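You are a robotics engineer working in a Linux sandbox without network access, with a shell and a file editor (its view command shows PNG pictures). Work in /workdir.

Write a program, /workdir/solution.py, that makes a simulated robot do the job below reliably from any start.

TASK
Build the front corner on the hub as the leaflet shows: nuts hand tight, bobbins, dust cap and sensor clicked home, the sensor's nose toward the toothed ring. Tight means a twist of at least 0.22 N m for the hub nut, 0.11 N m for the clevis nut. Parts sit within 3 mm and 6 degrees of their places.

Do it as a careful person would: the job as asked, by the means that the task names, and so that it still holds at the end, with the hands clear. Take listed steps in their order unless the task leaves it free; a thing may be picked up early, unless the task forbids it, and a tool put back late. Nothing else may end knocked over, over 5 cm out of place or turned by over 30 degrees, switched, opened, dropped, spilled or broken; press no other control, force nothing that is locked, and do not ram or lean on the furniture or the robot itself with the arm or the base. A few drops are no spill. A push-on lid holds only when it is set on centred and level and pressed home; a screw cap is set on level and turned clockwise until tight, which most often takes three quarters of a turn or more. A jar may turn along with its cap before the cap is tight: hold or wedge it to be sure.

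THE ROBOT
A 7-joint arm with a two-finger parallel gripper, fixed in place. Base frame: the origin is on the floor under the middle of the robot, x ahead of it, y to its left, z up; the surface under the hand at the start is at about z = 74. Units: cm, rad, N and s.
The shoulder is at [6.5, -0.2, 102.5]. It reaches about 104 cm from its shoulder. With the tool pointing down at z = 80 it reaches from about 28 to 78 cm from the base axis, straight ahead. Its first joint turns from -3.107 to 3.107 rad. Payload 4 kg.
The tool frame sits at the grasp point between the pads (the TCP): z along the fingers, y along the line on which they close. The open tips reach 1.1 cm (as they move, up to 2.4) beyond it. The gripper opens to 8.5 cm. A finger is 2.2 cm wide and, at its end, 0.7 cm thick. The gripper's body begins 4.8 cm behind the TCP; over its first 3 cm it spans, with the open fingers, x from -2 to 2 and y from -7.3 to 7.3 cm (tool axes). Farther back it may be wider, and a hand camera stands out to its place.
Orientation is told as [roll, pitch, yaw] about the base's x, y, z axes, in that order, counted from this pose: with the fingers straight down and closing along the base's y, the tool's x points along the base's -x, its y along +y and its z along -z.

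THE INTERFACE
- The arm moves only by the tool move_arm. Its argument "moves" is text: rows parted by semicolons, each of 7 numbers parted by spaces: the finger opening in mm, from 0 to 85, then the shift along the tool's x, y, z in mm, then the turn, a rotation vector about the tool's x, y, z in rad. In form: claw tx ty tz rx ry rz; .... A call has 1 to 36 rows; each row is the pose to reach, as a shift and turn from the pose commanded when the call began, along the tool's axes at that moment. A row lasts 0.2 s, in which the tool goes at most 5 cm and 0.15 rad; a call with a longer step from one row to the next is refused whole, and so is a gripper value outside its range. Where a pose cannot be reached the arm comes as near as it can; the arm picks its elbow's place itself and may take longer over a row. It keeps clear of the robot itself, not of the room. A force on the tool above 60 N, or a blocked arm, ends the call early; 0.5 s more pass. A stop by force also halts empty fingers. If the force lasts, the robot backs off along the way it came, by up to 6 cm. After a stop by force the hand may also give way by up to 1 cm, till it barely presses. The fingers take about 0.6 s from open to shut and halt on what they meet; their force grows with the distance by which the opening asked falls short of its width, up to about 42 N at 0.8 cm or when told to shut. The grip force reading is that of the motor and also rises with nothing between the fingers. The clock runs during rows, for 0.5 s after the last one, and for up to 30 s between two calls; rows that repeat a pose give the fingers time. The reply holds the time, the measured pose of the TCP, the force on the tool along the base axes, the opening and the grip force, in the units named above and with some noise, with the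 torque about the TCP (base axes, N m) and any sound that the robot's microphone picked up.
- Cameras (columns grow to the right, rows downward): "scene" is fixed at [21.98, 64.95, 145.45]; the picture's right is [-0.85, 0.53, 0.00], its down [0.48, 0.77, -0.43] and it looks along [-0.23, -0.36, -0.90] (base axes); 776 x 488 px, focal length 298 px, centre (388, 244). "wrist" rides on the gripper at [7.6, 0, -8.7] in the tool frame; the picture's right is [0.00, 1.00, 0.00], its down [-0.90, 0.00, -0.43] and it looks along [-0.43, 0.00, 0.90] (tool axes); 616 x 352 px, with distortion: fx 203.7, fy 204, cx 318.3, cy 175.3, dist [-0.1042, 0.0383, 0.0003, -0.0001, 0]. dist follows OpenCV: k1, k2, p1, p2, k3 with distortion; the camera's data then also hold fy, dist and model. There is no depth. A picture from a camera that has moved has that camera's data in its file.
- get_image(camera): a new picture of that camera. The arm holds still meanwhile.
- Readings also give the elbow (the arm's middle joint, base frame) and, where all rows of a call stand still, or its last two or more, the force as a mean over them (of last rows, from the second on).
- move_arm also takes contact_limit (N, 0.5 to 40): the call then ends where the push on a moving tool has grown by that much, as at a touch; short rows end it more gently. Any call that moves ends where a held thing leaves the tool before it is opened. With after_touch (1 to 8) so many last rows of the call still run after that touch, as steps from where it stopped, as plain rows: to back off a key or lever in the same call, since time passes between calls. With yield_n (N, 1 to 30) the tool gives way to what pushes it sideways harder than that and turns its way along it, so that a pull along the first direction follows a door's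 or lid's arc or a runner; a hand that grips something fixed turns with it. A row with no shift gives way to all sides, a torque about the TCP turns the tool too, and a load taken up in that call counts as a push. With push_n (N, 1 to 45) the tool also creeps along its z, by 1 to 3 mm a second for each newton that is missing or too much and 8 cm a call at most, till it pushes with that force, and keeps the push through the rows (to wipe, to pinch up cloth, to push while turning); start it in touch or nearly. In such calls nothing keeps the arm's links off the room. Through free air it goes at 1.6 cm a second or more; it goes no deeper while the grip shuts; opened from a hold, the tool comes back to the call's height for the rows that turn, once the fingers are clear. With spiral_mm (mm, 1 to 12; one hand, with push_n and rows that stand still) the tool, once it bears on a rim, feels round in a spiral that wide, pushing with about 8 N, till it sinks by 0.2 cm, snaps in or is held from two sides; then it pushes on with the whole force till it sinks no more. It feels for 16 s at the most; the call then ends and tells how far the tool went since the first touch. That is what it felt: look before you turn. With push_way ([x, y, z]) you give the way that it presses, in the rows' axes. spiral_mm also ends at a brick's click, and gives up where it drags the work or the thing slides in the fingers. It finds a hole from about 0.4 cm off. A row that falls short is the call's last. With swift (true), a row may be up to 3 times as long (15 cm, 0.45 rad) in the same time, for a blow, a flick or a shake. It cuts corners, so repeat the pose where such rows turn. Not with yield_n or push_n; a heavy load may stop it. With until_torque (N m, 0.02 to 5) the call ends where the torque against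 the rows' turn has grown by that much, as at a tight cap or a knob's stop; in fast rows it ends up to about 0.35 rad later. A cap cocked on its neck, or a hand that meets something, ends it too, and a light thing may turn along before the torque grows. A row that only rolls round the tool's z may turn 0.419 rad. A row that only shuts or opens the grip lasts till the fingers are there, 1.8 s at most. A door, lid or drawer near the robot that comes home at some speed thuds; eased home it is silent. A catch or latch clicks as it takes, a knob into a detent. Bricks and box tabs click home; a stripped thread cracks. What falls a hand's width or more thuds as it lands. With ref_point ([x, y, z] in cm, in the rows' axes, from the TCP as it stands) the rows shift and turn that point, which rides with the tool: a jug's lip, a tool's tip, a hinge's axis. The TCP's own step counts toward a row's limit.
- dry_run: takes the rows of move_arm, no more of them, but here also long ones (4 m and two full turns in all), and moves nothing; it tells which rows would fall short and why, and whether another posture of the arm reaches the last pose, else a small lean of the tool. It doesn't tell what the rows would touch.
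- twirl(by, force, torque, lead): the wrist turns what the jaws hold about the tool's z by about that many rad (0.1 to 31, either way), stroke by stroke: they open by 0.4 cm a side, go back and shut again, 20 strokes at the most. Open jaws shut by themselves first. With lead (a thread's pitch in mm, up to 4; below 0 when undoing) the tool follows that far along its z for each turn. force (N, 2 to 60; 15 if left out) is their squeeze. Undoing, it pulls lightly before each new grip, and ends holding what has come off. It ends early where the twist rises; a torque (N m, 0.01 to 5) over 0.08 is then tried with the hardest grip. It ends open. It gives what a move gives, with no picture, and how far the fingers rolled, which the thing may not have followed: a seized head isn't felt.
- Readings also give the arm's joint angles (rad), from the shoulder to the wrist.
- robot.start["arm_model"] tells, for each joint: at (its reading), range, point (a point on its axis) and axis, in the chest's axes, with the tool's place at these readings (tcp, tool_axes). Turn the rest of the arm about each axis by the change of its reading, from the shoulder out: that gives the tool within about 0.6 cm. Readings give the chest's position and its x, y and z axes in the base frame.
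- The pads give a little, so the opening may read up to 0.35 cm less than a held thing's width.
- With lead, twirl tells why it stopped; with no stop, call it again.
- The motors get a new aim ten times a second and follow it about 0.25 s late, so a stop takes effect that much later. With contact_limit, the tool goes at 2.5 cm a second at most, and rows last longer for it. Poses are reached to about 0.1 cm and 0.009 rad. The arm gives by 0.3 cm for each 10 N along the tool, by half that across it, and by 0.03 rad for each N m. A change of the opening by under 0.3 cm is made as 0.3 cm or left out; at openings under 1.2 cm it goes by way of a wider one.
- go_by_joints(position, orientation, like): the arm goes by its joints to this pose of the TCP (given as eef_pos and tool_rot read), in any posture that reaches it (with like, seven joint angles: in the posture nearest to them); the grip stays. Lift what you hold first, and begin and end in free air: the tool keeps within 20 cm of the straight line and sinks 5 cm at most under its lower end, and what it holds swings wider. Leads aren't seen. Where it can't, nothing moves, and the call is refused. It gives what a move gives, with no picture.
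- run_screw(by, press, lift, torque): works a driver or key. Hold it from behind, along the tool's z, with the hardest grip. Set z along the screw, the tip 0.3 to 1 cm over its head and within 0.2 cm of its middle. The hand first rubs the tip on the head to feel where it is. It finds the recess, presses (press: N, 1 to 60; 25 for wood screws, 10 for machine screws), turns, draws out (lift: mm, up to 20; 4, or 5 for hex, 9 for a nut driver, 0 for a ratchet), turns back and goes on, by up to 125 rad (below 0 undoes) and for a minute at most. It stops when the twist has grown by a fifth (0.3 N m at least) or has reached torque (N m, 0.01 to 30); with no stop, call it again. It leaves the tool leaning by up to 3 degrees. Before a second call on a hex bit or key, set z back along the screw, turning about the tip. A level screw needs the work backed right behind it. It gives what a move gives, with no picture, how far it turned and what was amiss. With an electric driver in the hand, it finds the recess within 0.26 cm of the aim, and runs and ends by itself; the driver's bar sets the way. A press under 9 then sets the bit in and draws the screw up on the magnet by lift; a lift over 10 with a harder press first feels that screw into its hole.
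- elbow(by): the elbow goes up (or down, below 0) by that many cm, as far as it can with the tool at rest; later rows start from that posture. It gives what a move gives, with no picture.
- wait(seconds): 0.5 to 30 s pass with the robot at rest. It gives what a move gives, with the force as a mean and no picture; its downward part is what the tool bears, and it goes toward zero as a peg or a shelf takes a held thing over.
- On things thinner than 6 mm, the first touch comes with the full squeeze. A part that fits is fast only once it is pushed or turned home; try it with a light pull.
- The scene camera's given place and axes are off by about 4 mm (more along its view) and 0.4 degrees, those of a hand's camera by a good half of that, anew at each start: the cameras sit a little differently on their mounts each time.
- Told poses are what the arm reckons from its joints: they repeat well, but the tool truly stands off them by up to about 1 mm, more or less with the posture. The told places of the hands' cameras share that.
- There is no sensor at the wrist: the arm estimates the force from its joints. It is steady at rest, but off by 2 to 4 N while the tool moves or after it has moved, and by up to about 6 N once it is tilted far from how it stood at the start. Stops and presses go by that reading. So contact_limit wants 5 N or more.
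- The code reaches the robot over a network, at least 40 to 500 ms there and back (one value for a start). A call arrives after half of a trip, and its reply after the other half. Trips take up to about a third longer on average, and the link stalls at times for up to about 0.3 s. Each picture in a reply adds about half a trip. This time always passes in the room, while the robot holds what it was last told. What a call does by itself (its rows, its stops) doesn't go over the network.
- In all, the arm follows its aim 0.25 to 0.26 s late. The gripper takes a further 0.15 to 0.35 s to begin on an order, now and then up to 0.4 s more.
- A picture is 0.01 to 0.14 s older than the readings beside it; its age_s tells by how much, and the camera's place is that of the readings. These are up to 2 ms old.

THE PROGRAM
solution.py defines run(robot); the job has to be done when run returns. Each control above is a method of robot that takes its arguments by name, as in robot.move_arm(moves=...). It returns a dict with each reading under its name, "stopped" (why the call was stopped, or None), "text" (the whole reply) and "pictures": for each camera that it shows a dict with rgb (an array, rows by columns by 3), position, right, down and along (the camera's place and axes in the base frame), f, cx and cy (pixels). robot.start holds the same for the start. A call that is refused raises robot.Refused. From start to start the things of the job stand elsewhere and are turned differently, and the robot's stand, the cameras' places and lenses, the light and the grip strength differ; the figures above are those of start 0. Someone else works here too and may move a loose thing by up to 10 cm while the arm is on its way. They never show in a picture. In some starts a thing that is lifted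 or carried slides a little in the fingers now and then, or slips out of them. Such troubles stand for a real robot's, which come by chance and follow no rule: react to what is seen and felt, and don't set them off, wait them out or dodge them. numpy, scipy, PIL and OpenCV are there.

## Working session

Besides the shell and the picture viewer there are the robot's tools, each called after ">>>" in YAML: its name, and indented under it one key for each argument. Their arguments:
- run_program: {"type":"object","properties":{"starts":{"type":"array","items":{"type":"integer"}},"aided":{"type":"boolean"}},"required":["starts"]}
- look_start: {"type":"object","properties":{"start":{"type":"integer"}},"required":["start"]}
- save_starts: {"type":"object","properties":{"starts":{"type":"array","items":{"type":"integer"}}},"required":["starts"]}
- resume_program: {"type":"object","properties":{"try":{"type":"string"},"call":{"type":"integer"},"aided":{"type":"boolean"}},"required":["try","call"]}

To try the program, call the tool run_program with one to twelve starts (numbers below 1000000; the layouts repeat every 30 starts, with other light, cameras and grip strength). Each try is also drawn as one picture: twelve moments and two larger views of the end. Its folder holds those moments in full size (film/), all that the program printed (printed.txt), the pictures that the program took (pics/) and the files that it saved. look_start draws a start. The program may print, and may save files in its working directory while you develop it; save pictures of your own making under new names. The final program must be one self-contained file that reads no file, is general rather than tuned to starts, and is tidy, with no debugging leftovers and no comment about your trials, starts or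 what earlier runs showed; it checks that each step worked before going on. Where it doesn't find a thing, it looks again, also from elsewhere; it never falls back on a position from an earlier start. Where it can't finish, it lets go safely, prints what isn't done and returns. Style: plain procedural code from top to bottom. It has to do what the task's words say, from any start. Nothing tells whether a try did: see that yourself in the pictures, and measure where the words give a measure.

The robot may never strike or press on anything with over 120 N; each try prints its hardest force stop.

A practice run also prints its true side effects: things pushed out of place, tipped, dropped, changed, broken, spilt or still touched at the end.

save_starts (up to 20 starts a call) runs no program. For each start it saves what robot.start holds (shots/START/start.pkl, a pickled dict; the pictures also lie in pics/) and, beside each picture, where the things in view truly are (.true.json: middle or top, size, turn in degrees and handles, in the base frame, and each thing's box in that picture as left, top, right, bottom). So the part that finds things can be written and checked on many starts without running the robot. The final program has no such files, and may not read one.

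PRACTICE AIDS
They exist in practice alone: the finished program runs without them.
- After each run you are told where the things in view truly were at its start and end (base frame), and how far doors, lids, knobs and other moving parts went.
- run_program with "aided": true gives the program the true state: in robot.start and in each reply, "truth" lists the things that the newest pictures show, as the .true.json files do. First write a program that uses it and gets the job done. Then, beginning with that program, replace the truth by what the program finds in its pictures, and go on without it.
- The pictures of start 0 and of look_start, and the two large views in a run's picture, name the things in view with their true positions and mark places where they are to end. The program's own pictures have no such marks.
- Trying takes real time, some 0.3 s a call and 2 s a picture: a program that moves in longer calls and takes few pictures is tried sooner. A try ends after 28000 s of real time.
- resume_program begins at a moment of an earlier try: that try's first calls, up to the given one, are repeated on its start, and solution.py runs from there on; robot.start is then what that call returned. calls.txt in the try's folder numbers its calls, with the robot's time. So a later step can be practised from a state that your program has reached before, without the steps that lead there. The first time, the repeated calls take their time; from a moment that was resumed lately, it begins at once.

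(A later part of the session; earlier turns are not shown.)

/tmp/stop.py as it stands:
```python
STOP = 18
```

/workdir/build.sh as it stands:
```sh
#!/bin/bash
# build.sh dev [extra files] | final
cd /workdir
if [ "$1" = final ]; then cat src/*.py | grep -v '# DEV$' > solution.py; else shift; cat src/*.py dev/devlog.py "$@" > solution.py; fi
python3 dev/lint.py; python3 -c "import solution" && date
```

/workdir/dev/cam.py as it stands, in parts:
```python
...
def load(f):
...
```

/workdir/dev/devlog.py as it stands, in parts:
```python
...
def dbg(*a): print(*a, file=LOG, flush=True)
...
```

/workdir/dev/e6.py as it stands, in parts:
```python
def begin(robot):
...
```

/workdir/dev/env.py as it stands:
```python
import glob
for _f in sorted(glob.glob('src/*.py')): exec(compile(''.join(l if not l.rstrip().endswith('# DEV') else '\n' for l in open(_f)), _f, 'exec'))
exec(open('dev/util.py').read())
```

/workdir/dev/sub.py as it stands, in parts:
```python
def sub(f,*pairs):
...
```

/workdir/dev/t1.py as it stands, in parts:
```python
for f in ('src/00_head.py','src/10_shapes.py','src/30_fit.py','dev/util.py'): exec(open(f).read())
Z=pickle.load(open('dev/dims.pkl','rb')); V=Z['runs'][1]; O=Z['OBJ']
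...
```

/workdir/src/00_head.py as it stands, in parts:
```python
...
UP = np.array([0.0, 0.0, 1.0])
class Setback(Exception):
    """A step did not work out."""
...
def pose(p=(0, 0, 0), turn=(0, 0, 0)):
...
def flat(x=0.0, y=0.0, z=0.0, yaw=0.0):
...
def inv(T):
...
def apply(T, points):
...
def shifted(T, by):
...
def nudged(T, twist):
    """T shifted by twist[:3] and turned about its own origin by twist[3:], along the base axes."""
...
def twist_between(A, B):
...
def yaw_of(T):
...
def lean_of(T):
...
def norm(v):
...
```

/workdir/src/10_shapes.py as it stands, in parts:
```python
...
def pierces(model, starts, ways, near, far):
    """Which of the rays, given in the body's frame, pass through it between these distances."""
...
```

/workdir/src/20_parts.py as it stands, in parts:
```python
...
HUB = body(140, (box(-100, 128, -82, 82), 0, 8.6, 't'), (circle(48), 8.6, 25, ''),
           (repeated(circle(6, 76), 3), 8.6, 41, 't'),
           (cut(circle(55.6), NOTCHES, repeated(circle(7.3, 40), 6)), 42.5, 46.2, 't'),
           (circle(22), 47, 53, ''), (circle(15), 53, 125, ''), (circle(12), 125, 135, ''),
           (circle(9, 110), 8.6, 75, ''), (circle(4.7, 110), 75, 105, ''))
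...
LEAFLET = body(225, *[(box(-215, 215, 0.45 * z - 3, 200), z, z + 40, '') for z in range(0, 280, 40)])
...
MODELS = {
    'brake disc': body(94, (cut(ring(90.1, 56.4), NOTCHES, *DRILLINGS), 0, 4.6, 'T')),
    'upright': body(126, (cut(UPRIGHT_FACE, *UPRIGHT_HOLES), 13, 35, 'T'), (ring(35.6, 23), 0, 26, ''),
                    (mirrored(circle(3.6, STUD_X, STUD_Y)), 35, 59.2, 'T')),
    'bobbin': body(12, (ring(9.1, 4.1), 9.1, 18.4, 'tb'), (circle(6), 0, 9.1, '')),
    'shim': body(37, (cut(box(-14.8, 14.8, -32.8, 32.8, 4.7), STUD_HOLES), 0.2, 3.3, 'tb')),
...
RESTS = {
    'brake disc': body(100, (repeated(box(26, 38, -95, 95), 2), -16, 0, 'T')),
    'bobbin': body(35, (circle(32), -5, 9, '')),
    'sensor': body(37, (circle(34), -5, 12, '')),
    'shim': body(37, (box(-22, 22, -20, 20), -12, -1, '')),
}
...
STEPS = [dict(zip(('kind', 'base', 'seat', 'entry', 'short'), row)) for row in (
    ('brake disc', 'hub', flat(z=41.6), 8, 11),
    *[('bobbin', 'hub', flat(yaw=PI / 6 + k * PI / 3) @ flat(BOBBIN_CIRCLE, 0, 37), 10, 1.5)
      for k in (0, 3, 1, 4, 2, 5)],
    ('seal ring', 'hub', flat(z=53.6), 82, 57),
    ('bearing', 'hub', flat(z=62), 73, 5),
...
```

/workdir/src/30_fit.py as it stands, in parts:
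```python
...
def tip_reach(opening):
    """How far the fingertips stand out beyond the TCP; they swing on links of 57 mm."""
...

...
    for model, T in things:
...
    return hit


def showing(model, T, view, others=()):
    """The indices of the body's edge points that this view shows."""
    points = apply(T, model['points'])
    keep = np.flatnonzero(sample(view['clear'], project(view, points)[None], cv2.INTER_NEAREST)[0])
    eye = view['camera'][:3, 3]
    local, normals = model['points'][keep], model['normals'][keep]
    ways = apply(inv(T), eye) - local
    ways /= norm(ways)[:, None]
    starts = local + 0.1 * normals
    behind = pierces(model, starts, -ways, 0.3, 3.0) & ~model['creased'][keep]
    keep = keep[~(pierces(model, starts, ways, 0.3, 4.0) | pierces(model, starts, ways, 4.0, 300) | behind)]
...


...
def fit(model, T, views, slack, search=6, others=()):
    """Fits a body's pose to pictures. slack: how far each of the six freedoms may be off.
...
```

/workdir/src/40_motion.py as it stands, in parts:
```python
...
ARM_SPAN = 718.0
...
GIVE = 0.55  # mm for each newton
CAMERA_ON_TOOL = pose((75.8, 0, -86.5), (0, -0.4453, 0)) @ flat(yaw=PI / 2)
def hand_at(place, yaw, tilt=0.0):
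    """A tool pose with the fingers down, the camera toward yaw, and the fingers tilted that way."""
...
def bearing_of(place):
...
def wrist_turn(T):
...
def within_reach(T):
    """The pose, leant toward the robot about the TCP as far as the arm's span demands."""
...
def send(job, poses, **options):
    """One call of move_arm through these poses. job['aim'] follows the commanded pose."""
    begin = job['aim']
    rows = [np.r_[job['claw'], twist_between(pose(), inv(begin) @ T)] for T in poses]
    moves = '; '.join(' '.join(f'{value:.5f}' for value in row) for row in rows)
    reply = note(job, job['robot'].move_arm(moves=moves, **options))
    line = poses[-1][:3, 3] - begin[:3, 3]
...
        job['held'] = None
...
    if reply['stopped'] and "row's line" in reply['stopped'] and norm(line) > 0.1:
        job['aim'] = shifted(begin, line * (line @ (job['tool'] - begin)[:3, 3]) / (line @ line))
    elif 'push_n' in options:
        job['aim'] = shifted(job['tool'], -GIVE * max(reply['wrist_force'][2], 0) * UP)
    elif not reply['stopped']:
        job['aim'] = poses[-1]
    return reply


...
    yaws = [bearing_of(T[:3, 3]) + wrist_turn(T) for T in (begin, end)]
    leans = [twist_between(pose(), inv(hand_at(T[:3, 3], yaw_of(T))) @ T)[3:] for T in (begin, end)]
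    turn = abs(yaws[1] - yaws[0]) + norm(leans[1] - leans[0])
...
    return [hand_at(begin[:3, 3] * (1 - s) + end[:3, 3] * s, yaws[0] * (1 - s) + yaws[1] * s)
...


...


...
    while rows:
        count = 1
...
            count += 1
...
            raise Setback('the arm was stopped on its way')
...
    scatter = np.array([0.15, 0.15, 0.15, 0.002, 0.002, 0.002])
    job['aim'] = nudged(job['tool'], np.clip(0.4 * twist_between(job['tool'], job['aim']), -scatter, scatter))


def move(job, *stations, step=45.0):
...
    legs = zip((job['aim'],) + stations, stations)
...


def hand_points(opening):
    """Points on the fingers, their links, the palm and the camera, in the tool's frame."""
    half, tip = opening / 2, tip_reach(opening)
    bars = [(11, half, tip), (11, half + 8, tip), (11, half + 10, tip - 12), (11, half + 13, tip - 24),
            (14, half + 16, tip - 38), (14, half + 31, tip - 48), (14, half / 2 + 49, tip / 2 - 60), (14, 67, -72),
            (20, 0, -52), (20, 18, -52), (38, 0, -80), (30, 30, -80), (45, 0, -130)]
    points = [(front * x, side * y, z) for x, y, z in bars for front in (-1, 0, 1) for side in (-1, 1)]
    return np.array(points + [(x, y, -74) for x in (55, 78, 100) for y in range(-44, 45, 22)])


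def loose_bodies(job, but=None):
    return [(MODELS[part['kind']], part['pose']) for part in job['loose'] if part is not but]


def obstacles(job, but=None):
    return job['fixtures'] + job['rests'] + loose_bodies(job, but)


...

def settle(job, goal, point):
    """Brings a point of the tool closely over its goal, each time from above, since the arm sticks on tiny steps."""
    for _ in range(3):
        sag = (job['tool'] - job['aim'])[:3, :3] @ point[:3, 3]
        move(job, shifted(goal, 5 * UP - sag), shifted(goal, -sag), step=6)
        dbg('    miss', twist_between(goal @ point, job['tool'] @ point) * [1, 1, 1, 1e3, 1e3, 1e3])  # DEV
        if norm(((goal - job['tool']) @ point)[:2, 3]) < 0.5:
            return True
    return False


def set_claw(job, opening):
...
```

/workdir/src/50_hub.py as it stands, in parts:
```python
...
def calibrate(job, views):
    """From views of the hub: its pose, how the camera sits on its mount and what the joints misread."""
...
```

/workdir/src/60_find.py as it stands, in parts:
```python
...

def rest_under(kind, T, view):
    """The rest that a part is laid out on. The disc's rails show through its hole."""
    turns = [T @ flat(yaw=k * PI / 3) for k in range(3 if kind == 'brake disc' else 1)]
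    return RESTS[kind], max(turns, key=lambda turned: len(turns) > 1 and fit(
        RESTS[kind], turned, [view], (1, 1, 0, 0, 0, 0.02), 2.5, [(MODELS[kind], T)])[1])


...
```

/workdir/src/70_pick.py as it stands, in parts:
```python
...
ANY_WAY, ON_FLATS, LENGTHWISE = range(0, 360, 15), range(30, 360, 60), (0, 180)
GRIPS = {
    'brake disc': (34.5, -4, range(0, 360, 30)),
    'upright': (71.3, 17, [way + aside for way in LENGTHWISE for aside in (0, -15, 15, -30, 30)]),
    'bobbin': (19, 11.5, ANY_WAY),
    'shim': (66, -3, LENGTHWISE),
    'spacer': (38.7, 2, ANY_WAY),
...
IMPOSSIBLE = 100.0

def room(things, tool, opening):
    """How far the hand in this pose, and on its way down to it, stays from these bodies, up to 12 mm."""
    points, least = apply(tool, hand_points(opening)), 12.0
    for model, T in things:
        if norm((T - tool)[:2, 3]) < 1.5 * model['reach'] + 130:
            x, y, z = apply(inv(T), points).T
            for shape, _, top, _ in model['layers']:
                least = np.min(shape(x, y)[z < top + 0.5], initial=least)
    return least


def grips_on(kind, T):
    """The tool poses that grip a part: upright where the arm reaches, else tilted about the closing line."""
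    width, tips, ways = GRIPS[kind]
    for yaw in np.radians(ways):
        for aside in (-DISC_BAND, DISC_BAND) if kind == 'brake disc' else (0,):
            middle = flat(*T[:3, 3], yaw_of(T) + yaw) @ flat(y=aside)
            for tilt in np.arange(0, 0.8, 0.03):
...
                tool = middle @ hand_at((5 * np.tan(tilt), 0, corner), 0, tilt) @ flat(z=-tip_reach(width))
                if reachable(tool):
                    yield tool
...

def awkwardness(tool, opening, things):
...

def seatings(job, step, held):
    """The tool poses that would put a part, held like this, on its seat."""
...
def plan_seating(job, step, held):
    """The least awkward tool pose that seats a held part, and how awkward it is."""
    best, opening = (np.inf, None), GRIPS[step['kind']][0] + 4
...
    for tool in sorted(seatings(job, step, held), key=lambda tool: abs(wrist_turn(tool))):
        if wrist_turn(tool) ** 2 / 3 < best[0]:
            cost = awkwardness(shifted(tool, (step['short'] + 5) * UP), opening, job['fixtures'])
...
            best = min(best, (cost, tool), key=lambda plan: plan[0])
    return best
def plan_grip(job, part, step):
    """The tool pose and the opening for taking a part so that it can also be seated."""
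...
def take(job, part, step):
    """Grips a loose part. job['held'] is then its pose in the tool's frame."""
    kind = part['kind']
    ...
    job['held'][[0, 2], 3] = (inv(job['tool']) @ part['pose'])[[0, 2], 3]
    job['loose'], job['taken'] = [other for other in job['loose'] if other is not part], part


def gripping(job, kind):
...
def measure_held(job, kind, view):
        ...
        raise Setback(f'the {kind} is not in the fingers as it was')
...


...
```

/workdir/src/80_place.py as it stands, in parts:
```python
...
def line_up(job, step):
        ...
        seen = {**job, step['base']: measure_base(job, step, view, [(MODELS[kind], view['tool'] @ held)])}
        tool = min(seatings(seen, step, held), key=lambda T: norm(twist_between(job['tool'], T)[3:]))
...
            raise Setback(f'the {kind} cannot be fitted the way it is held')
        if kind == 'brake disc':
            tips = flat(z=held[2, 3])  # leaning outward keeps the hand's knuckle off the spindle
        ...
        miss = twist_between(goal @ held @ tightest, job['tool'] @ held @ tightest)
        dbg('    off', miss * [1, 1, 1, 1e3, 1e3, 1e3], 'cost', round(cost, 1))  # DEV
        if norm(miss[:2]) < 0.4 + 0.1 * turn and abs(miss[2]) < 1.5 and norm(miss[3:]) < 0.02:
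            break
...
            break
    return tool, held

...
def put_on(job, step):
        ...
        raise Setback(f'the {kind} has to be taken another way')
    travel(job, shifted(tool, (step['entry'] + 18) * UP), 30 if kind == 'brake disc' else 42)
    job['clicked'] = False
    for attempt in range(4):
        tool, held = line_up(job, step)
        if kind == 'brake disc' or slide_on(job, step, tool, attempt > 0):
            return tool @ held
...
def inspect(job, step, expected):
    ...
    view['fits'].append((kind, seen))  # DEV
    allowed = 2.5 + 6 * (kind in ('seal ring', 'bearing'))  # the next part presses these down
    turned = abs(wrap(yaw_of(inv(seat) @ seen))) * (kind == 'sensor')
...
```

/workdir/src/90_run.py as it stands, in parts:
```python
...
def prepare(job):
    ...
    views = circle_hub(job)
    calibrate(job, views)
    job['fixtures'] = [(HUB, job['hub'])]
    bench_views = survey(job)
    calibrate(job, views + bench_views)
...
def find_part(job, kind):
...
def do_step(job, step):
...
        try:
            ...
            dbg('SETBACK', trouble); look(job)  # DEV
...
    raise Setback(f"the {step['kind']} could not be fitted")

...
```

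View /workdir/view/a.jpg

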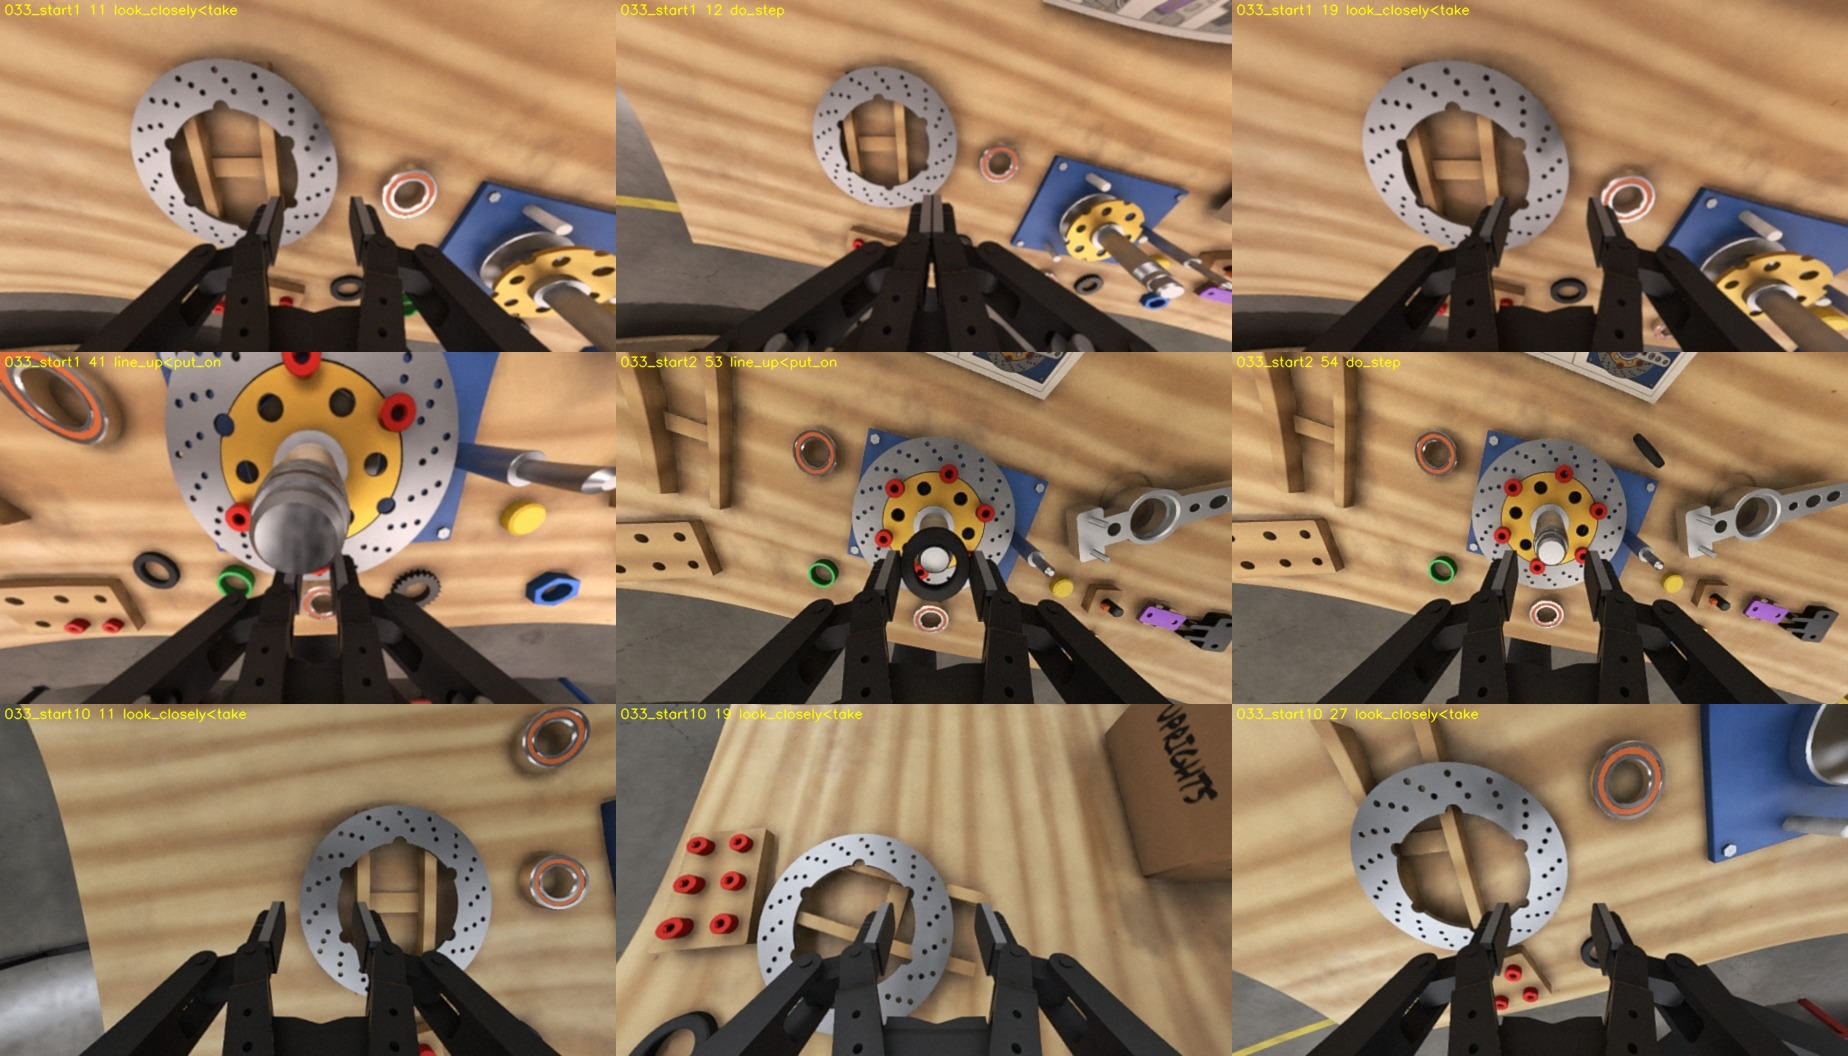

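```bash
cd /workdir
python3 - <<'E'
exec(open('dev/sub.py').read())
s=open('src/40_motion.py').read()
a=s.index('def way('); b=s.index('def settle')
s=s[:a]+'''def way(begin, end):
    """Closely spaced poses along a straight line; the wrist turns the way that keeps it off its stop."""
    yaws = [bearing_of(T[:3, 3]) + wrist_turn(T) for T in (begin, end)]
    leans = [twist_between(pose(), inv(hand_at(T[:3, 3], yaw_of(T))) @ T)[3:] for T in (begin, end)]
    turn = abs(yaws[1] - yaws[0]) + norm(leans[1] - leans[0])
    count = int(max(norm(end[:3, 3] - begin[:3, 3]) / 12, turn / 0.1)) + 2
    return [hand_at(begin[:3, 3] * (1 - s) + end[:3, 3] * s, yaws[0] * (1 - s) + yaws[1] * s)
            @ pose(turn=leans[0] * (1 - s) + leans[1] * s) for s in np.linspace(0, 1, count)]


def rows_along(path, step):
    """Poses at most a step apart along a path, with a gentle start and end."""
    gaps = [twist_between(A, B) for A, B in zip(path, path[1:])]
    progress = np.cumsum([0] + [max(norm(gap[:3]) / step, norm(gap[3:]) / 0.135, 1e-6) for gap in gaps])
    count = int(progress[-1] + 0.999)
    paces = np.r_[0.3, 0.7, np.ones(count - 2), 0.7, 0.3] if count > 2 else np.ones(count)
    places = np.interp(np.cumsum(paces) * progress[-1] / max(count, 1), progress, np.arange(len(path))) - 1e-6
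    return [nudged(path[int(at)], at % 1 * gaps[int(at)]) for at in places]


def drive(job, rows, goal):
    """Runs these rows through free air. The next move makes up for most of what this one misses by."""
    rows = [within_reach(T) for T in rows + [goal] * 2]
    while rows:
        count = 1
        while count < min(36, len(rows)) and norm(twist_between(job['aim'], rows[count])[3:]) < 2.9:
            count += 1
        if send(job, rows[:count])['stopped']:
            raise Setback('the arm was stopped on its way')
        rows = rows[count:]
    scatter = np.array([0.15, 0.15, 0.15, 0.002, 0.002, 0.002])
    job['aim'] = nudged(job['tool'], np.clip(0.4 * twist_between(job['tool'], job['aim']), -scatter, scatter))


def move(job, *stations, step=45.0):
    """Straight from one pose to the next."""
    legs = zip((job['aim'],) + stations, stations)
    drive(job, [T for begin, end in legs for T in rows_along(way(begin, end), step)], stations[-1])


def hand_points(opening):
    """Points on the fingers, their links, the palm and the camera, in the tool's frame."""
    half, tip = opening / 2, tip_reach(opening)
    bars = [(11, half, tip), (11, half + 8, tip), (11, half + 10, tip - 12), (11, half + 13, tip - 24),
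            (14, half + 16, tip - 38), (14, half + 31, tip - 48), (14, half / 2 + 49, tip / 2 - 60), (14, 67, -72),
            (20, 0, -52), (20, 18, -52), (38, 0, -80), (30, 30, -80), (45, 0, -130)]
    points = [(front * x, side * y, z) for x, y, z in bars for front in (-1, 0, 1) for side in (-1, 1)]
    return np.array(points + [(x, y, -74) for x in (55, 78, 100) for y in range(-44, 45, 22)])


def loose_bodies(job, but=None):
    return [(MODELS[part['kind']], part['pose']) for part in job['loose'] if part is not but]


def obstacles(job, but=None):
    return job['fixtures'] + job['rests'] + loose_bodies(job, but)


def rise_over(things, points):
    """By how much these points must be raised to pass well over the bodies."""
    rise = 0.0
    for model, T in things:
        if norm(points[:, :2] - T[:2, 3]).min() < 1.5 * model['reach'] + 15:
            x, y, z = apply(inv(T), points).T
            for shape, _, top, _ in model['layers']:
                rise = np.max((top + 14 - z)[shape(x, y) < 14], initial=rise)
    return rise


def travel(job, goal, step=42.0):
    """Up, across as low as the things on the bench allow, and down; the hand turns well in front of the leaflet."""
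    points, things = hand_points(max(job['opening'], job['claw'])), obstacles(job)
    if job['held'] is not None:
        rim = MODELS[job['taken']['kind']]['points'][::6]
        points = np.vstack([points, apply(job['held'], rim), apply(job['held'], rim * (1, 1, 0))])
    ends = [shifted(T, max(job['bench'] + CARRY - apply(T, points)[:, 2].min(), 0) * UP) for T in (job['aim'], goal)]
    if norm(twist_between(*ends)[3:]) > 0.7:
        outward = job['hub'][:3, 1]
        ends[1:1] = [shifted(T, min(75 - (T - job['hub'])[:3, 3] @ outward, 0) * outward) for T in ends]
    path = [T for begin, end in zip(ends, ends[1:]) for T in way(begin, end)]
    rises, index = np.array([rise_over(things, apply(T, points)) for T in path]), np.arange(len(path))
    path = [shifted(T, np.max(rises - 14 * np.maximum(abs(index - k) - 1, 0)) * UP) for k, T in enumerate(path)]
    drive(job, rows_along([job['aim'], path[0]], step / 2) + rows_along(path, step)
          + rows_along([path[-1], goal], step / 2), goal)


'''+s[b:]
s=s.replace("CRUISE = 200.0","CARRY = 62.0  # no loose part stands as high")
s=s.replace("""    if reply['stopped'] and "row's line" in""","""    if 'left the tool' in reply['text'] and job['held'] is not None:
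        job['held'] = None
        raise Setback(f"the {job['taken']['kind']} slipped out of the fingers")
    if reply['stopped'] and "row's line" in""")
open('src/40_motion.py','w').write(s)
s=open('src/70_pick.py').read()
s=s[:s.index('def hand_points')]+s[s.index('def room('):]
s=s[:s.index('def obstacles')]+s[s.index('def seatings'):]
open('src/70_pick.py','w').write(s)
s=open('src/60_find.py').read()
s=s[:s.index('def loose_bodies')]+s[s.index('def rest_under'):]
open('src/60_find.py','w').write(s)
sub('src/70_pick.py',
"'brake disc': (34.5, -4, ON_FLATS)","'brake disc': (34.5, -4, range(0, 360, 30))",
"corner = tips + 11 * np.sin(tilt)","corner = tips + 11 * np.sin(tilt) * np.sign(tips)",
"""    best, opening = (np.inf, None), GRIPS[step['kind']][0] + 4
""","""    best, opening = (np.inf, None), GRIPS[step['kind']][0] + 4
    rim = MODELS[step['kind']]['points'][::8] * (1.3, 1.3, 1)
""",
"""job['fixtures'])
            best = min(best, (cost, tool)""","""job['fixtures'])
            hover = shifted(tool, (step['entry'] + 3) * UP)
            cost += 10 * hidden(apply(hover @ held, rim), (hover @ CAMERA_ON_TOOL)[:3, 3], job['fixtures'][:1]).mean()
            best = min(best, (cost, tool)""",
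"""is not part], part
    move(job, shifted(job['aim'], 25 * UP), step=8)
""","""is not part], part
""",
"Grips a loose part and lifts it.","Grips a loose part.",
"""    if abs(change[2]) < 1.5 and norm(change[3:5]) < 0.06:
        seen = fit(model, nudged(held, change * (1, 1, 0, 0, 0, 1)), own, closely, 2.5)[0]
        dbg('      closely', twist_between(held, seen) * [1, 1, 1, 1e3, 1e3, 1e3])  # DEV
    return seen
""","""    unslid, support = fit(model, nudged(held, change * (0, 0, 0, 0, 0, 1)), own, closely, 2.5)
    dbg('      closely', round(support, 2), twist_between(held, unslid) * [1, 1, 1, 1e3, 1e3, 1e3])  # DEV
    return unslid if support > agreement - 0.08 and norm((unslid - held)[:3, 3]) < 1.2 else seen
""")
sub('src/30_fit.py',
"""    for other, place in others:
        starts = apply(inv(place), points[keep])
        ways = apply(inv(place), eye) - starts
        keep = keep[~pierces(other, starts, ways / norm(ways)[:, None], 1.0, 300)]
    return keep
""","""    return keep[~hidden(points[keep], eye, others)]
""",
"def showing(",'''def hidden(points, eye, things):
    """Which points one of these bodies hides from the eye."""
    hit = np.zeros(len(points), bool)
    for model, T in things:
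        starts = apply(inv(T), points)
        ways = apply(inv(T), eye) - starts
        hit |= pierces(model, starts, ways / norm(ways)[:, None], 1.0, 300)
    return hit


def showing(''')
sub('src/20_parts.py',"flat(z=53.6), 82, 12)","flat(z=53.6), 82, 57)")
sub('src/80_place.py',
"""        if not turn:
            move(job, shifted(goal, (job['aim'] - goal)[2, 3] * UP), shifted(goal, 12 * UP), step=25)
        settle(job, goal, held @ tightest)
""","""        if settle(job, goal, held @ tightest) and norm(miss[3:]) < 0.03 and kind != 'brake disc':
            break
""",
"""        if turn:
            tool = min(seatings(seen, step, held), key=lambda T: norm(twist_between(job['tool'], T)[3:]))
""","""        if turn or job['held'] is not held:
            tool = min(seatings(seen, step, held), key=lambda T: norm(twist_between(job['tool'], T)[3:]))
""",
"""        cost, tool = plan_seating(seen, step, held)
        if cost >= IMPOSSIBLE:
            raise Setback(f'the {kind} cannot be fitted the way it is held')
        if turn or job['held'] is not held:
            tool = min(seatings(seen, step, held), key=lambda T: norm(twist_between(job['tool'], T)[3:]))
""","""        tool = min(seatings(seen, step, held), key=lambda T: norm(twist_between(job['tool'], T)[3:]))
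        if awkwardness(shifted(tool, (step['short'] + 5) * UP), job['opening'] + 4, job['fixtures']) >= IMPOSSIBLE:
            raise Setback(f'the {kind} cannot be fitted the way it is held')
""",
"shifted(tool, max(job['bench'] + CRUISE - tool[2, 3], step['entry'] + 25) * UP))","shifted(tool, (step['entry'] + 18) * UP), 30 if kind == 'brake disc' else 42)",
"attempt > 1):","attempt > 0):",
"""    allowed = 2.5 + step['short'] * (kind""","""    allowed = 2.5 + 6 * (kind""")
sub('src/40_motion.py',"""< 0.45:
            return
""","""< 0.5:
            return True
    return False
""")
sub('src/90_run.py',"""    calibrate(job, views)
""","""    calibrate(job, views)
    job['fixtures'] = [(HUB, job['hub'])]
""","""    raise Setback(f"the {step['kind']} could not""","""    if step['kind'] in ('bobbin', 'sensor', 'dust cap', 'clevis nut'): job['held'] = None; return dbg('NOTE skipped')  # DEV
    raise Setback(f"the {step['kind']} could not""",
"for attempt in range(4):","for attempt in range(3):")
sub('R',"if 'stopped' in l and","if l.startswith('  #') and 'left the tool' not in l and 'stopped' in l and",
"        elif l.startswith('    left')","        elif l.startswith('      closely') and out[-1][0]=='H': out.append(f'({l.split()[1]} {nums(l)[0]:.1f})')\n        elif l.startswith('    left')")
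E
bash build.sh dev /tmp/stop.py; cat > dev/t15.py <<'E'
exec(open('dev/env.py').read())
import time
for s in (1,2,3,10):
    S=pickle.load(open(f'runs/033_start{s}/states.pkl','rb'))
    for name in list(S)[:1 if s!=2 else 8]:
        job=pickle.loads(S[name]); M=dict(MODELS,hub=HUB,leaflet=LEAFLET,**{'rest '+k:m for k,m in RESTS.items()})
        for k in ('fixtures','rests'): job[k]=[(M[n],T) for n,T in job[k]]
        step=STEPS[int(name.split()[0])]; part=find_part(job,step['kind']); t=time.time()
        tool,op=plan_grip(job,part,step); t1=time.time()
        job.update(aim=tool,tool=tool,held=inv(tool)@part['pose'],taken=part,opening=GRIPS[step['kind']][0],claw=0); job['loose']=[p for p in job['loose'] if p is not part]
        c,seat=plan_seating(job,step,job['held']); t2=time.time()
        def drive(job,rows,goal): 
            g=np.array([twist_between(a,b) for a,b in zip([job['aim']]+rows,rows+[goal])])
            print('   ',len(rows),'max',norm(g[:,:3]).max().round(1),norm(g[:,3:]).max().round(3),[int(T[2,3]-job['bench']) for T in rows])
        print(s,name,'lean',round(lean_of(tool),2),'w',round(wrist_turn(tool),2),op,'seat',round(c,1),round(wrist_turn(seat),2))
        travel(job,shifted(seat,(step['entry']+18)*UP),30 if 'disc' in name else 42); print('    t',round(t1-t,2),round(t2-t1,2),round(time.time()-t2,2))
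E
python3 dev/t15.py
```

```text
UNDEFINED cost in line_up
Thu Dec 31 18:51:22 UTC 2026
1 0 brake disc lean 0.0 w 1.3 50.5 seat 9.2 0.42
    25 max 28.8 0.13 [38, 47, 60, 72, 81, 85, 85, 85, 85, 85, 93, 115, 137, 159, 168, 168, 168, 151, 133, 124, 120, 111, 99, 90, 87]
    t 0.08 0.01 0.03
2 0 brake disc lean 0.0 w 0.84 42.5 seat 9.1 0.17
    24 max 28.6 0.118 [38, 47, 60, 72, 81, 85, 85, 85, 85, 96, 118, 140, 162, 168, 168, 168, 151, 133, 124, 120, 111, 99, 90, 87]
    t 0.08 0.01 0.03
2 1 bobbin lean 0.0 w -1.3 35 seat 0.2 -0.67
    24 max 40.4 0.0 [46, 59, 78, 92, 97, 98, 98, 98, 98, 99, 99, 108, 139, 170, 185, 185, 180, 171, 165, 153, 136, 118, 106, 100]
    t 0.04 0.01 0.03
2 2 bobbin lean 0.0 w -1.33 35 seat 0.2 -0.59
    17 max 37.8 0.034 [46, 59, 78, 92, 97, 98, 98, 98, 99, 99, 99, 100, 105, 125, 125, 113, 100]
    t 0.03 0.01 0.02
2 3 bobbin lean 0.0 w -0.57 27 seat 0.0 0.04
    18 max 38.3 0.0 [46, 59, 78, 92, 97, 98, 98, 98, 98, 99, 99, 99, 99, 100, 115, 104, 100, 100]
    t 0.03 0.0 0.03
2 4 bobbin lean 0.0 w 0.44 35 seat 0.0 0.26
    16 max 41.0 0.087 [46, 59, 78, 92, 97, 98, 98, 98, 98, 99, 99, 99, 100, 101, 100, 100]
    t 0.02 0.0 0.03
2 5 bobbin lean 0.0 w -0.62 35 seat 0.0 0.22
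    17 max 39.3 0.026 [46, 59, 78, 92, 97, 98, 98, 98, 98, 99, 99, 99, 100, 100, 100, 100, 100]
    t 0.02 0.0 0.02
2 6 bobbin lean 0.0 w -0.4 35 seat 0.0 0.36
    21 max 39.4 0.0 [46, 59, 78, 92, 97, 98, 98, 98, 98, 98, 99, 99, 99, 99, 105, 134, 163, 151, 130, 121, 100]
    t 0.02 0.0 0.03
2 7 seal ring lean 0.0 w -0.19 66 seat 0.0 0.02
    15 max 36.8 0.033 [29, 44, 64, 79, 85, 89, 97, 109, 120, 132, 144, 161, 175, 176, 177]
    t 0.03 0.0 0.03
3 0 brake disc lean 0.0 w 0.75 50.5 seat 9.1 0.29
    25 max 28.4 0.096 [38, 47, 60, 72, 81, 85, 85, 85, 85, 85, 98, 120, 142, 164, 168, 168, 168, 149, 132, 124, 120, 111, 99, 90, 87]
    t 0.11 0.01 0.03
10 0 brake disc lean 0.0 w 0.82 50.5 seat 9.2 0.35
    25 max 28.9 0.09 [38, 47, 60, 72, 81, 85, 85, 85, 85, 85, 93, 115, 138, 160, 168, 168, 168, 150, 133, 124, 120, 111, 99, 90, 87]
    t 0.09 0.01 0.03
```

```bash
cd /workdir && sed -i "s/, 'cost', round(cost, 1))  # DEV/)  # DEV/" src/80_place.py && bash build.sh dev /tmp/stop.py
```

```text
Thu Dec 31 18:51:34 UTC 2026
```

>>> run_program:
  starts: [1,2,4,10]

```text
start 1: the program ran to its end; ended at 230 s after 75 calls; force stops 0; side effects: none; picture: runs/034_start1/film.png
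truly, at the start (base frame, cm): floating brake disc middle [26.7, 67.6, 75.8], turned -31.0 degrees; seal ring middle [27.4, 46.4, 74.4], turned -47.0 degrees; wheel bearing middle [39.3, 57.1, 74.6], turned 170.0 degrees; bearing spacer middle [32.7, 38.8, 74.7], turned -138.0 degrees; front upright middle [75.8, 28.2, 76.9], turned -33.0 degrees; wheel bearing middle [37.1, 29.8, 74.6], turned 41.0 degrees; toothed speed ring middle [45.0, 22.9, 74.5], turned 118.0 degrees; camber shim middle [65.5, 10.0, 75.3], turned 47.0 degrees; ball joint clevis middle [75.5, -3.2, 74.6], turned -150.0 degrees; drive bobbin middle [11.0, 53.4, 75.4], turned -49.0 degrees; drive bobbin middle [13.8, 50.2, 75.4], turned -49.0 degrees; drive bobbin middle [16.5, 47.0, 75.4], turned -49.0 degrees; drive bobbin middle [14.2, 56.2, 75.4], turned -49.0 degrees; drive bobbin middle [17.0, 53.0, 75.4], turned -49.0 degrees; drive bobbin middle [19.7, 49.8, 75.4], turned -49.0 degrees; hub nut middle [55.9, 10.7, 74.6], turned -25.0 degrees
truly, at the end (base frame, cm): floating brake disc middle [28.6, 70.9, 75.8], turned -36.0 degrees; seal ring middle [27.4, 46.4, 74.4], turned -47.0 degrees; wheel bearing middle [39.3, 57.1, 74.6], turned 170.0 degrees; bearing spacer middle [32.7, 38.8, 74.7], turned -138.0 degrees; front upright middle [75.8, 28.2, 76.9], turned -33.0 degrees; wheel bearing middle [37.1, 29.8, 74.6], turned 41.0 degrees; toothed speed ring middle [45.0, 22.9, 74.5], turned 118.0 degrees; camber shim middle [65.5, 10.0, 75.3], turned 47.0 degrees; ball joint clevis middle [75.5, -3.2, 74.6], turned -150.0 degrees; drive bobbin middle [11.0, 53.4, 75.4], turned -49.0 degrees; drive bobbin middle [13.8, 50.2, 75.4], turned -49.0 degrees; drive bobbin middle [16.5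, 47.0, 75.4], turned -49.0 degrees; drive bobbin middle [14.2, 56.2, 75.4], turned -49.0 degrees; drive bobbin middle [17.0, 53.0, 75.4], turned -49.0 degrees; drive bobbin middle [19.7, 49.8, 75.4], turned -49.0 degrees; hub nut middle [55.9, 10.7, 74.6], turned -25.0 degrees
Setback: the brake disc slipped out of the fingers.
Setback: the brake disc slipped out of the fingers.
Setback: the brake disc slipped out of the fingers.
Stopped: the brake disc could not be fitted.
Not fitted: brake disc, bobbin, bobbin, bobbin, bobbin, bobbin, bobbin, seal ring, bearing, spacer, upright, bearing, toothed ring, hub nut, dust cap, sensor, shim, clevis, clevis nut, clevis nut

start 2: the program ran to its end; ended at 212 s after 75 calls; force stops 0; side effects: none; picture: runs/034_start2/film.png
truly, at the start (base frame, cm): floating brake disc middle [17.7, 75.2, 75.8], turned -47.0 degrees; seal ring middle [10.1, 54.9, 74.4], turned -45.0 degrees; wheel bearing middle [29.2, 37.8, 74.6], turned -164.0 degrees; bearing spacer middle [19.6, 52.1, 74.7], turned 141.0 degrees; front upright middle [62.7, 38.2, 76.9], turned -13.0 degrees; wheel bearing middle [29.0, 65.4, 74.6], turned -126.0 degrees; toothed speed ring middle [40.0, 30.6, 74.5], turned -38.0 degrees; camber shim middle [61.2, 19.0, 75.3], turned 43.0 degrees; ball joint clevis middle [66.7, 12.5, 74.6], turned -33.0 degrees; drive bobbin middle [-3.1, 66.4, 75.4], turned -27.0 degrees; drive bobbin middle [0.6, 64.5, 75.4], turned -27.0 degrees; drive bobbin middle [4.3, 62.6, 75.4], turned -27.0 degrees; drive bobbin middle [-1.2, 70.2, 75.4], turned -27.0 degrees; drive bobbin middle [2.5, 68.2, 75.4], turned -27.0 degrees; drive bobbin middle [6.3, 66.3, 75.4], turned -27.0 degrees; hub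 nut middle [45.8, 22.4, 74.6], turned -46.0 degrees
truly, at the end (base frame, cm): floating brake disc middle [22.9, 78.2, 75.3], turned -58.0 degrees; seal ring middle [10.1, 54.9, 74.4], turned -45.0 degrees; wheel bearing middle [29.2, 37.8, 74.6], turned -164.0 degrees; bearing spacer middle [19.6, 52.1, 74.7], turned 141.0 degrees; front upright middle [62.7, 38.2, 76.9], turned -13.0 degrees; wheel bearing middle [29.0, 65.4, 74.6], turned -126.0 degrees; toothed speed ring middle [40.0, 30.6, 74.5], turned -38.0 degrees; camber shim middle [61.2, 19.0, 75.3], turned 43.0 degrees; ball joint clevis middle [66.7, 12.5, 74.6], turned -33.0 degrees; drive bobbin middle [-3.1, 66.4, 75.4], turned -27.0 degrees; drive bobbin middle [0.6, 64.5, 75.4], turned -27.0 degrees; drive bobbin middle [4.3, 62.6, 75.4], turned -27.0 degrees; drive bobbin middle [-1.2, 70.2, 75.4], turned -27.0 degrees; drive bobbin middle [2.5, 68.2, 75.4], turned -27.0 degrees; drive bobbin middle [6.3, 66.3, 75.4], turned -27.0 degrees; hub nut middle [45.8, 22.4, 74.6], turned -46.0 degrees
Setback: the brake disc slipped out of the fingers.
Setback: the brake disc slipped out of the fingers.
Setback: the brake disc slipped out of the fingers.
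Stopped: the brake disc could not be fitted.
Not fitted: brake disc, bobbin, bobbin, bobbin, bobbin, bobbin, bobbin, seal ring, bearing, spacer, upright, bearing, toothed ring, hub nut, dust cap, sensor, shim, clevis, clevis nut, clevis nut

start 4: the program ran to its end; ended at 248 s after 75 calls; force stops 0; side effects: none; picture: runs/034_start4/film.png
truly, at the start (base frame, cm): floating brake disc middle [32.8, 51.9, 75.8], turned -50.0 degrees; seal ring middle [22.9, 40.9, 74.4], turned -22.0 degrees; wheel bearing middle [29.8, 31.0, 74.6], turned -2.0 degrees; bearing spacer middle [36.7, 21.4, 74.7], turned 86.0 degrees; front upright middle [73.6, 26.3, 76.9], turned 129.0 degrees; wheel bearing middle [53.8, 50.6, 74.6], turned 137.0 degrees; toothed speed ring middle [43.3, 15.5, 74.5], turned -44.0 degrees; camber shim middle [67.2, 9.0, 75.3], turned 31.0 degrees; ball joint clevis middle [55.7, 3.1, 74.6], turned -45.0 degrees; drive bobbin middle [6.1, 58.6, 75.4], turned -72.0 degrees; drive bobbin middle [7.5, 54.6, 75.4], turned -72.0 degrees; drive bobbin middle [8.8, 50.6, 75.4], turned -72.0 degrees; drive bobbin middle [10.1, 59.9, 75.4], turned -72.0 degrees; drive bobbin middle [11.4, 55.9, 75.4], turned -72.0 degrees; drive bobbin middle [12.8, 51.9, 75.4], turned -72.0 degrees; hub nut middle [57.9, 15.3, 74.6], turned -57.0 degrees
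truly, at the end (base frame, cm): floating brake disc middle [36.6, 55.5, 75.4], turned -55.0 degrees; seal ring middle [22.9, 40.9, 74.4], turned -22.0 degrees; wheel bearing middle [29.8, 31.0, 74.6], turned -2.0 degrees; bearing spacer middle [36.7, 21.4, 74.7], turned 86.0 degrees; front upright middle [73.6, 26.3, 76.9], turned 129.0 degrees; wheel bearing middle [53.8, 50.6, 74.6], turned 137.0 degrees; toothed speed ring middle [43.3, 15.5, 74.5], turned -44.0 degrees; camber shim middle [67.2, 9.0, 75.3], turned 31.0 degrees; ball joint clevis middle [55.7, 3.1, 74.6], turned -45.0 degrees; drive bobbin middle [6.1, 58.6, 75.4], turned -72.0 degrees; drive bobbin middle [7.5, 54.6, 75.4], turned -72.0 degrees; drive bobbin middle [8.8, 50.6, 75.4], turned -72.0 degrees; drive bobbin middle [10.1, 59.9, 75.4], turned -72.0 degrees; drive bobbin middle [11.4, 55.9, 75.4], turned -72.0 degrees; drive bobbin middle [12.8, 51.9, 75.4], turned -72.0 degrees; hub nut middle [57.9, 15.3, 74.6], turned -57.0 degrees
Setback: the brake disc slipped out of the fingers.
Setback: the brake disc slipped out of the fingers.
Setback: the brake disc slipped out of the fingers.
Stopped: the brake disc could not be fitted.
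Not fitted: brake disc, bobbin, bobbin, bobbin, bobbin, bobbin, bobbin, seal ring, bearing, spacer, upright, bearing, toothed ring, hub nut, dust cap, sensor, shim, clevis, clevis nut, clevis nut

start 10: the program ran to its end; ended at 220 s after 65 calls; force stops 0; side effects: none; picture: runs/034_start10/film.png
truly, at the start (base frame, cm): floating brake disc middle [26.3, 72.8, 75.8], turned -55.0 degrees; seal ring middle [21.6, 53.2, 74.4], turned -80.0 degrees; wheel bearing middle [37.4, 60.4, 74.6], turned -110.0 degrees; bearing spacer middle [52.5, 20.6, 74.7], turned -16.0 degrees; front upright middle [75.6, 37.7, 76.9], turned 127.0 degrees; wheel bearing middle [48.3, 69.2, 74.6], turned 115.0 degrees; toothed speed ring middle [46.3, 29.2, 74.5], turned -72.0 degrees; camber shim middle [71.5, 13.7, 75.3], turned 43.0 degrees; ball joint clevis middle [59.6, 14.9, 74.6], turned 108.0 degrees; drive bobbin middle [6.7, 64.1, 75.4], turned -41.0 degrees; drive bobbin middle [9.9, 61.3, 75.4], turned -41.0 degrees; drive bobbin middle [13.0, 58.5, 75.4], turned -41.0 degrees; drive bobbin middle [9.5, 67.2, 75.4], turned -41.0 degrees; drive bobbin middle [12.7, 64.4, 75.4], turned -41.0 degrees; drive bobbin middle [15.8, 61.7, 75.4], turned -41.0 degrees; hub nut middle [65.5, 24.9, 74.6], turned -14.0 degrees
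truly, at the end (base frame, cm): floating brake disc middle [31.3, 70.1, 75.6], turned -64.0 degrees; seal ring middle [21.6, 53.2, 74.4], turned -80.0 degrees; wheel bearing middle [37.5, 60.3, 74.6], turned -110.0 degrees; bearing spacer middle [52.5, 20.6, 74.7], turned -16.0 degrees; front upright middle [75.6, 37.7, 76.9], turned 127.0 degrees; wheel bearing middle [48.3, 69.2, 74.6], turned 115.0 degrees; toothed speed ring middle [46.3, 29.2, 74.5], turned -72.0 degrees; camber shim middle [71.5, 13.7, 75.3], turned 43.0 degrees; ball joint clevis middle [59.6, 14.9, 74.6], turned 108.0 degrees; drive bobbin middle [6.7, 64.1, 75.4], turned -41.0 degrees; drive bobbin middle [9.9, 61.3, 75.4], turned -41.0 degrees; drive bobbin middle [13.0, 58.5, 75.4], turned -41.0 degrees; drive bobbin middle [9.5, 67.2, 75.4], turned -41.0 degrees; drive bobbin middle [12.7, 64.4, 75.4], turned -41.0 degrees; drive bobbin middle [15.8, 61.7, 75.4], turned -41.0 degrees; hub nut middle [65.5, 24.9, 74.6], turned -14.0 degrees
Setback: the brake disc slipped out of the fingers.
Setback: the brake disc is not where it was seen.
Setback: the brake disc is not where it was seen.
Stopped: the brake disc could not be fitted.
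Not fitted: brake disc, bobbin, bobbin, bobbin, bobbin, bobbin, bobbin, seal ring, bearing, spacer, upright, bearing, toothed ring, hub nut, dust cap, sensor, shim, clevis, clevis nut, clevis nut
```

```bash
cd /workdir; for s in 1 2 4 10; do echo start $s; grep -B3 'left the tool' runs/034_start$s/log.txt | grep -v 'picture\|lower<\|^--' | sed -E 's/ q3=[^ ]+//; s/the held.*//' | cut -c1-170; done; python3 dev/m.py 2 1.4 034_start1:11 034_start1:12 034_start4:11 034_start4:12
```

```text
start 1
    miss [ 0.87  0.09 -0.84 -2.17 -4.91 -1.34]
  #29 t=90 set_claw<take p=-321.3,-33.8,34.5 w=1.30 F=-0.3,-1.8,1.0 M=0.46,-0.09,0.08 o=34.4 g=36 
  #30 t=92 drive<travel p=-320.7,-33.2,84.2 w=1.31 F=-1.3,-0.3,-0.4 M=0.10,-0.14,-0.13 o=0.0 g=18 stopped in row 6: 
    miss [-0.17  0.01 -0.4   7.5  -2.57  7.75]
  #51 t=158 set_claw<take p=-323.9,-23.5,34.8 w=1.30 F=-0.6,0.3,0.2 M=0.06,0.18,-0.02 o=34.4 g=36 
  #52 t=160 drive<travel p=-324.3,-22.4,84.9 w=1.31 F=-1.6,-0.9,0.5 M=0.05,-0.15,0.09 o=23.9 g=0 stopped in row 6: 
    miss [ 0.72  0.05  0.55  1.22 -1.28 -0.53]
  #73 t=227 set_claw<take p=-334.2,-4.6,34.8 w=1.25 F=-1.2,1.1,1.0 M=-0.43,-0.21,0.26 o=34.4 g=36 
  #74 t=229 drive<travel p=-333.9,-4.5,83.4 w=1.26 F=0.5,0.5,0.6 M=-0.00,0.20,-0.08 o=0.0 g=29 stopped in row 6: 
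start 2
    miss [ 0.08 -0.49 -0.49  0.42  0.44 -3.09]
  #29 t=82 set_claw<take p=-308.0,-46.0,35.3 w=0.84 F=-1.0,-0.7,0.0 M=0.01,0.05,-0.07 o=34.6 g=41 
  #30 t=84 drive<travel p=-308.5,-45.8,85.9 w=0.84 F=-0.4,0.8,-1.6 M=-0.25,-0.06,-0.16 o=0.0 g=29 stopped in row 7: 
    miss [ 0.22 -0.07 -0.15 -3.49 -2.79 -2.19]
  #51 t=147 set_claw<take p=-313.3,-27.1,35.1 w=0.79 F=1.6,-0.1,2.8 M=0.11,0.20,-0.07 o=34.6 g=40 
  #52 t=148 drive<travel p=-313.4,-27.1,86.6 w=0.80 F=0.4,-0.9,0.3 M=0.13,0.10,-0.26 o=14.4 g=2 stopped in row 6: 
    miss [ 0.31 -0.32  0.21  0.2  -1.08 -3.67]
  #73 t=210 set_claw<take p=-310.7,-15.1,34.4 w=0.76 F=-0.3,-0.8,1.5 M=-0.27,-0.04,0.11 o=34.6 g=41 
  #74 t=212 drive<travel p=-308.4,-15.2,86.1 w=0.75 F=0.4,-0.4,-0.1 M=-0.11,0.04,-0.09 o=0.0 g=33 stopped in row 7: 
start 4
    miss [-0.19 -0.56 -0.58  0.74 -1.17  2.46]
  #29 t=97 set_claw<take p=-190.7,-53.9,34.6 w=1.12 F=0.1,-0.5,0.3 M=-0.06,-0.07,0.04 o=34.4 g=35 
  #30 t=99 drive<travel p=-191.4,-53.2,87.3 w=1.13 F=1.8,0.1,-0.7 M=-0.11,0.45,-0.10 o=0.0 g=29 stopped in row 7: 
    miss [-0.33  0.    0.05 -0.89 -2.43  1.99]
  #51 t=171 set_claw<take p=-192.5,-36.1,35.4 w=1.11 F=0.4,0.8,-0.1 M=0.06,0.11,0.22 o=34.4 g=36 
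  #52 t=173 drive<travel p=-192.0,-36.0,86.1 w=1.11 F=0.4,-0.4,-0.2 M=-0.14,0.00,0.01 o=22.8 g=2 stopped in row 6: 
    miss [ 0.52  0.27  0.47 -0.74 -1.02 -1.29]
  #73 t=245 set_claw<take p=-191.6,-25.5,35.6 w=1.10 F=1.0,-1.7,0.7 M=0.13,0.35,-0.13 o=34.4 g=36 
  #74 t=247 drive<travel p=-191.6,-25.8,85.8 w=1.10 F=0.6,0.1,-1.9 M=-0.17,0.10,0.08 o=0.0 g=29 stopped in row 6: 
start 10
    miss [ 0.18 -0.61 -0.36  0.4   3.41  0.38]
  #29 t=93 set_claw<take p=-340.8,-51.1,34.8 w=0.82 F=-1.8,2.6,1.1 M=-0.55,-0.21,0.23 o=34.6 g=32 
  #30 t=96 drive<travel p=-265.5,-47.1,88.7 w=0.68 F=-1.8,0.1,0.0 M=-0.18,-0.28,-0.08 o=0.0 g=25 stopped in row 10: 
```

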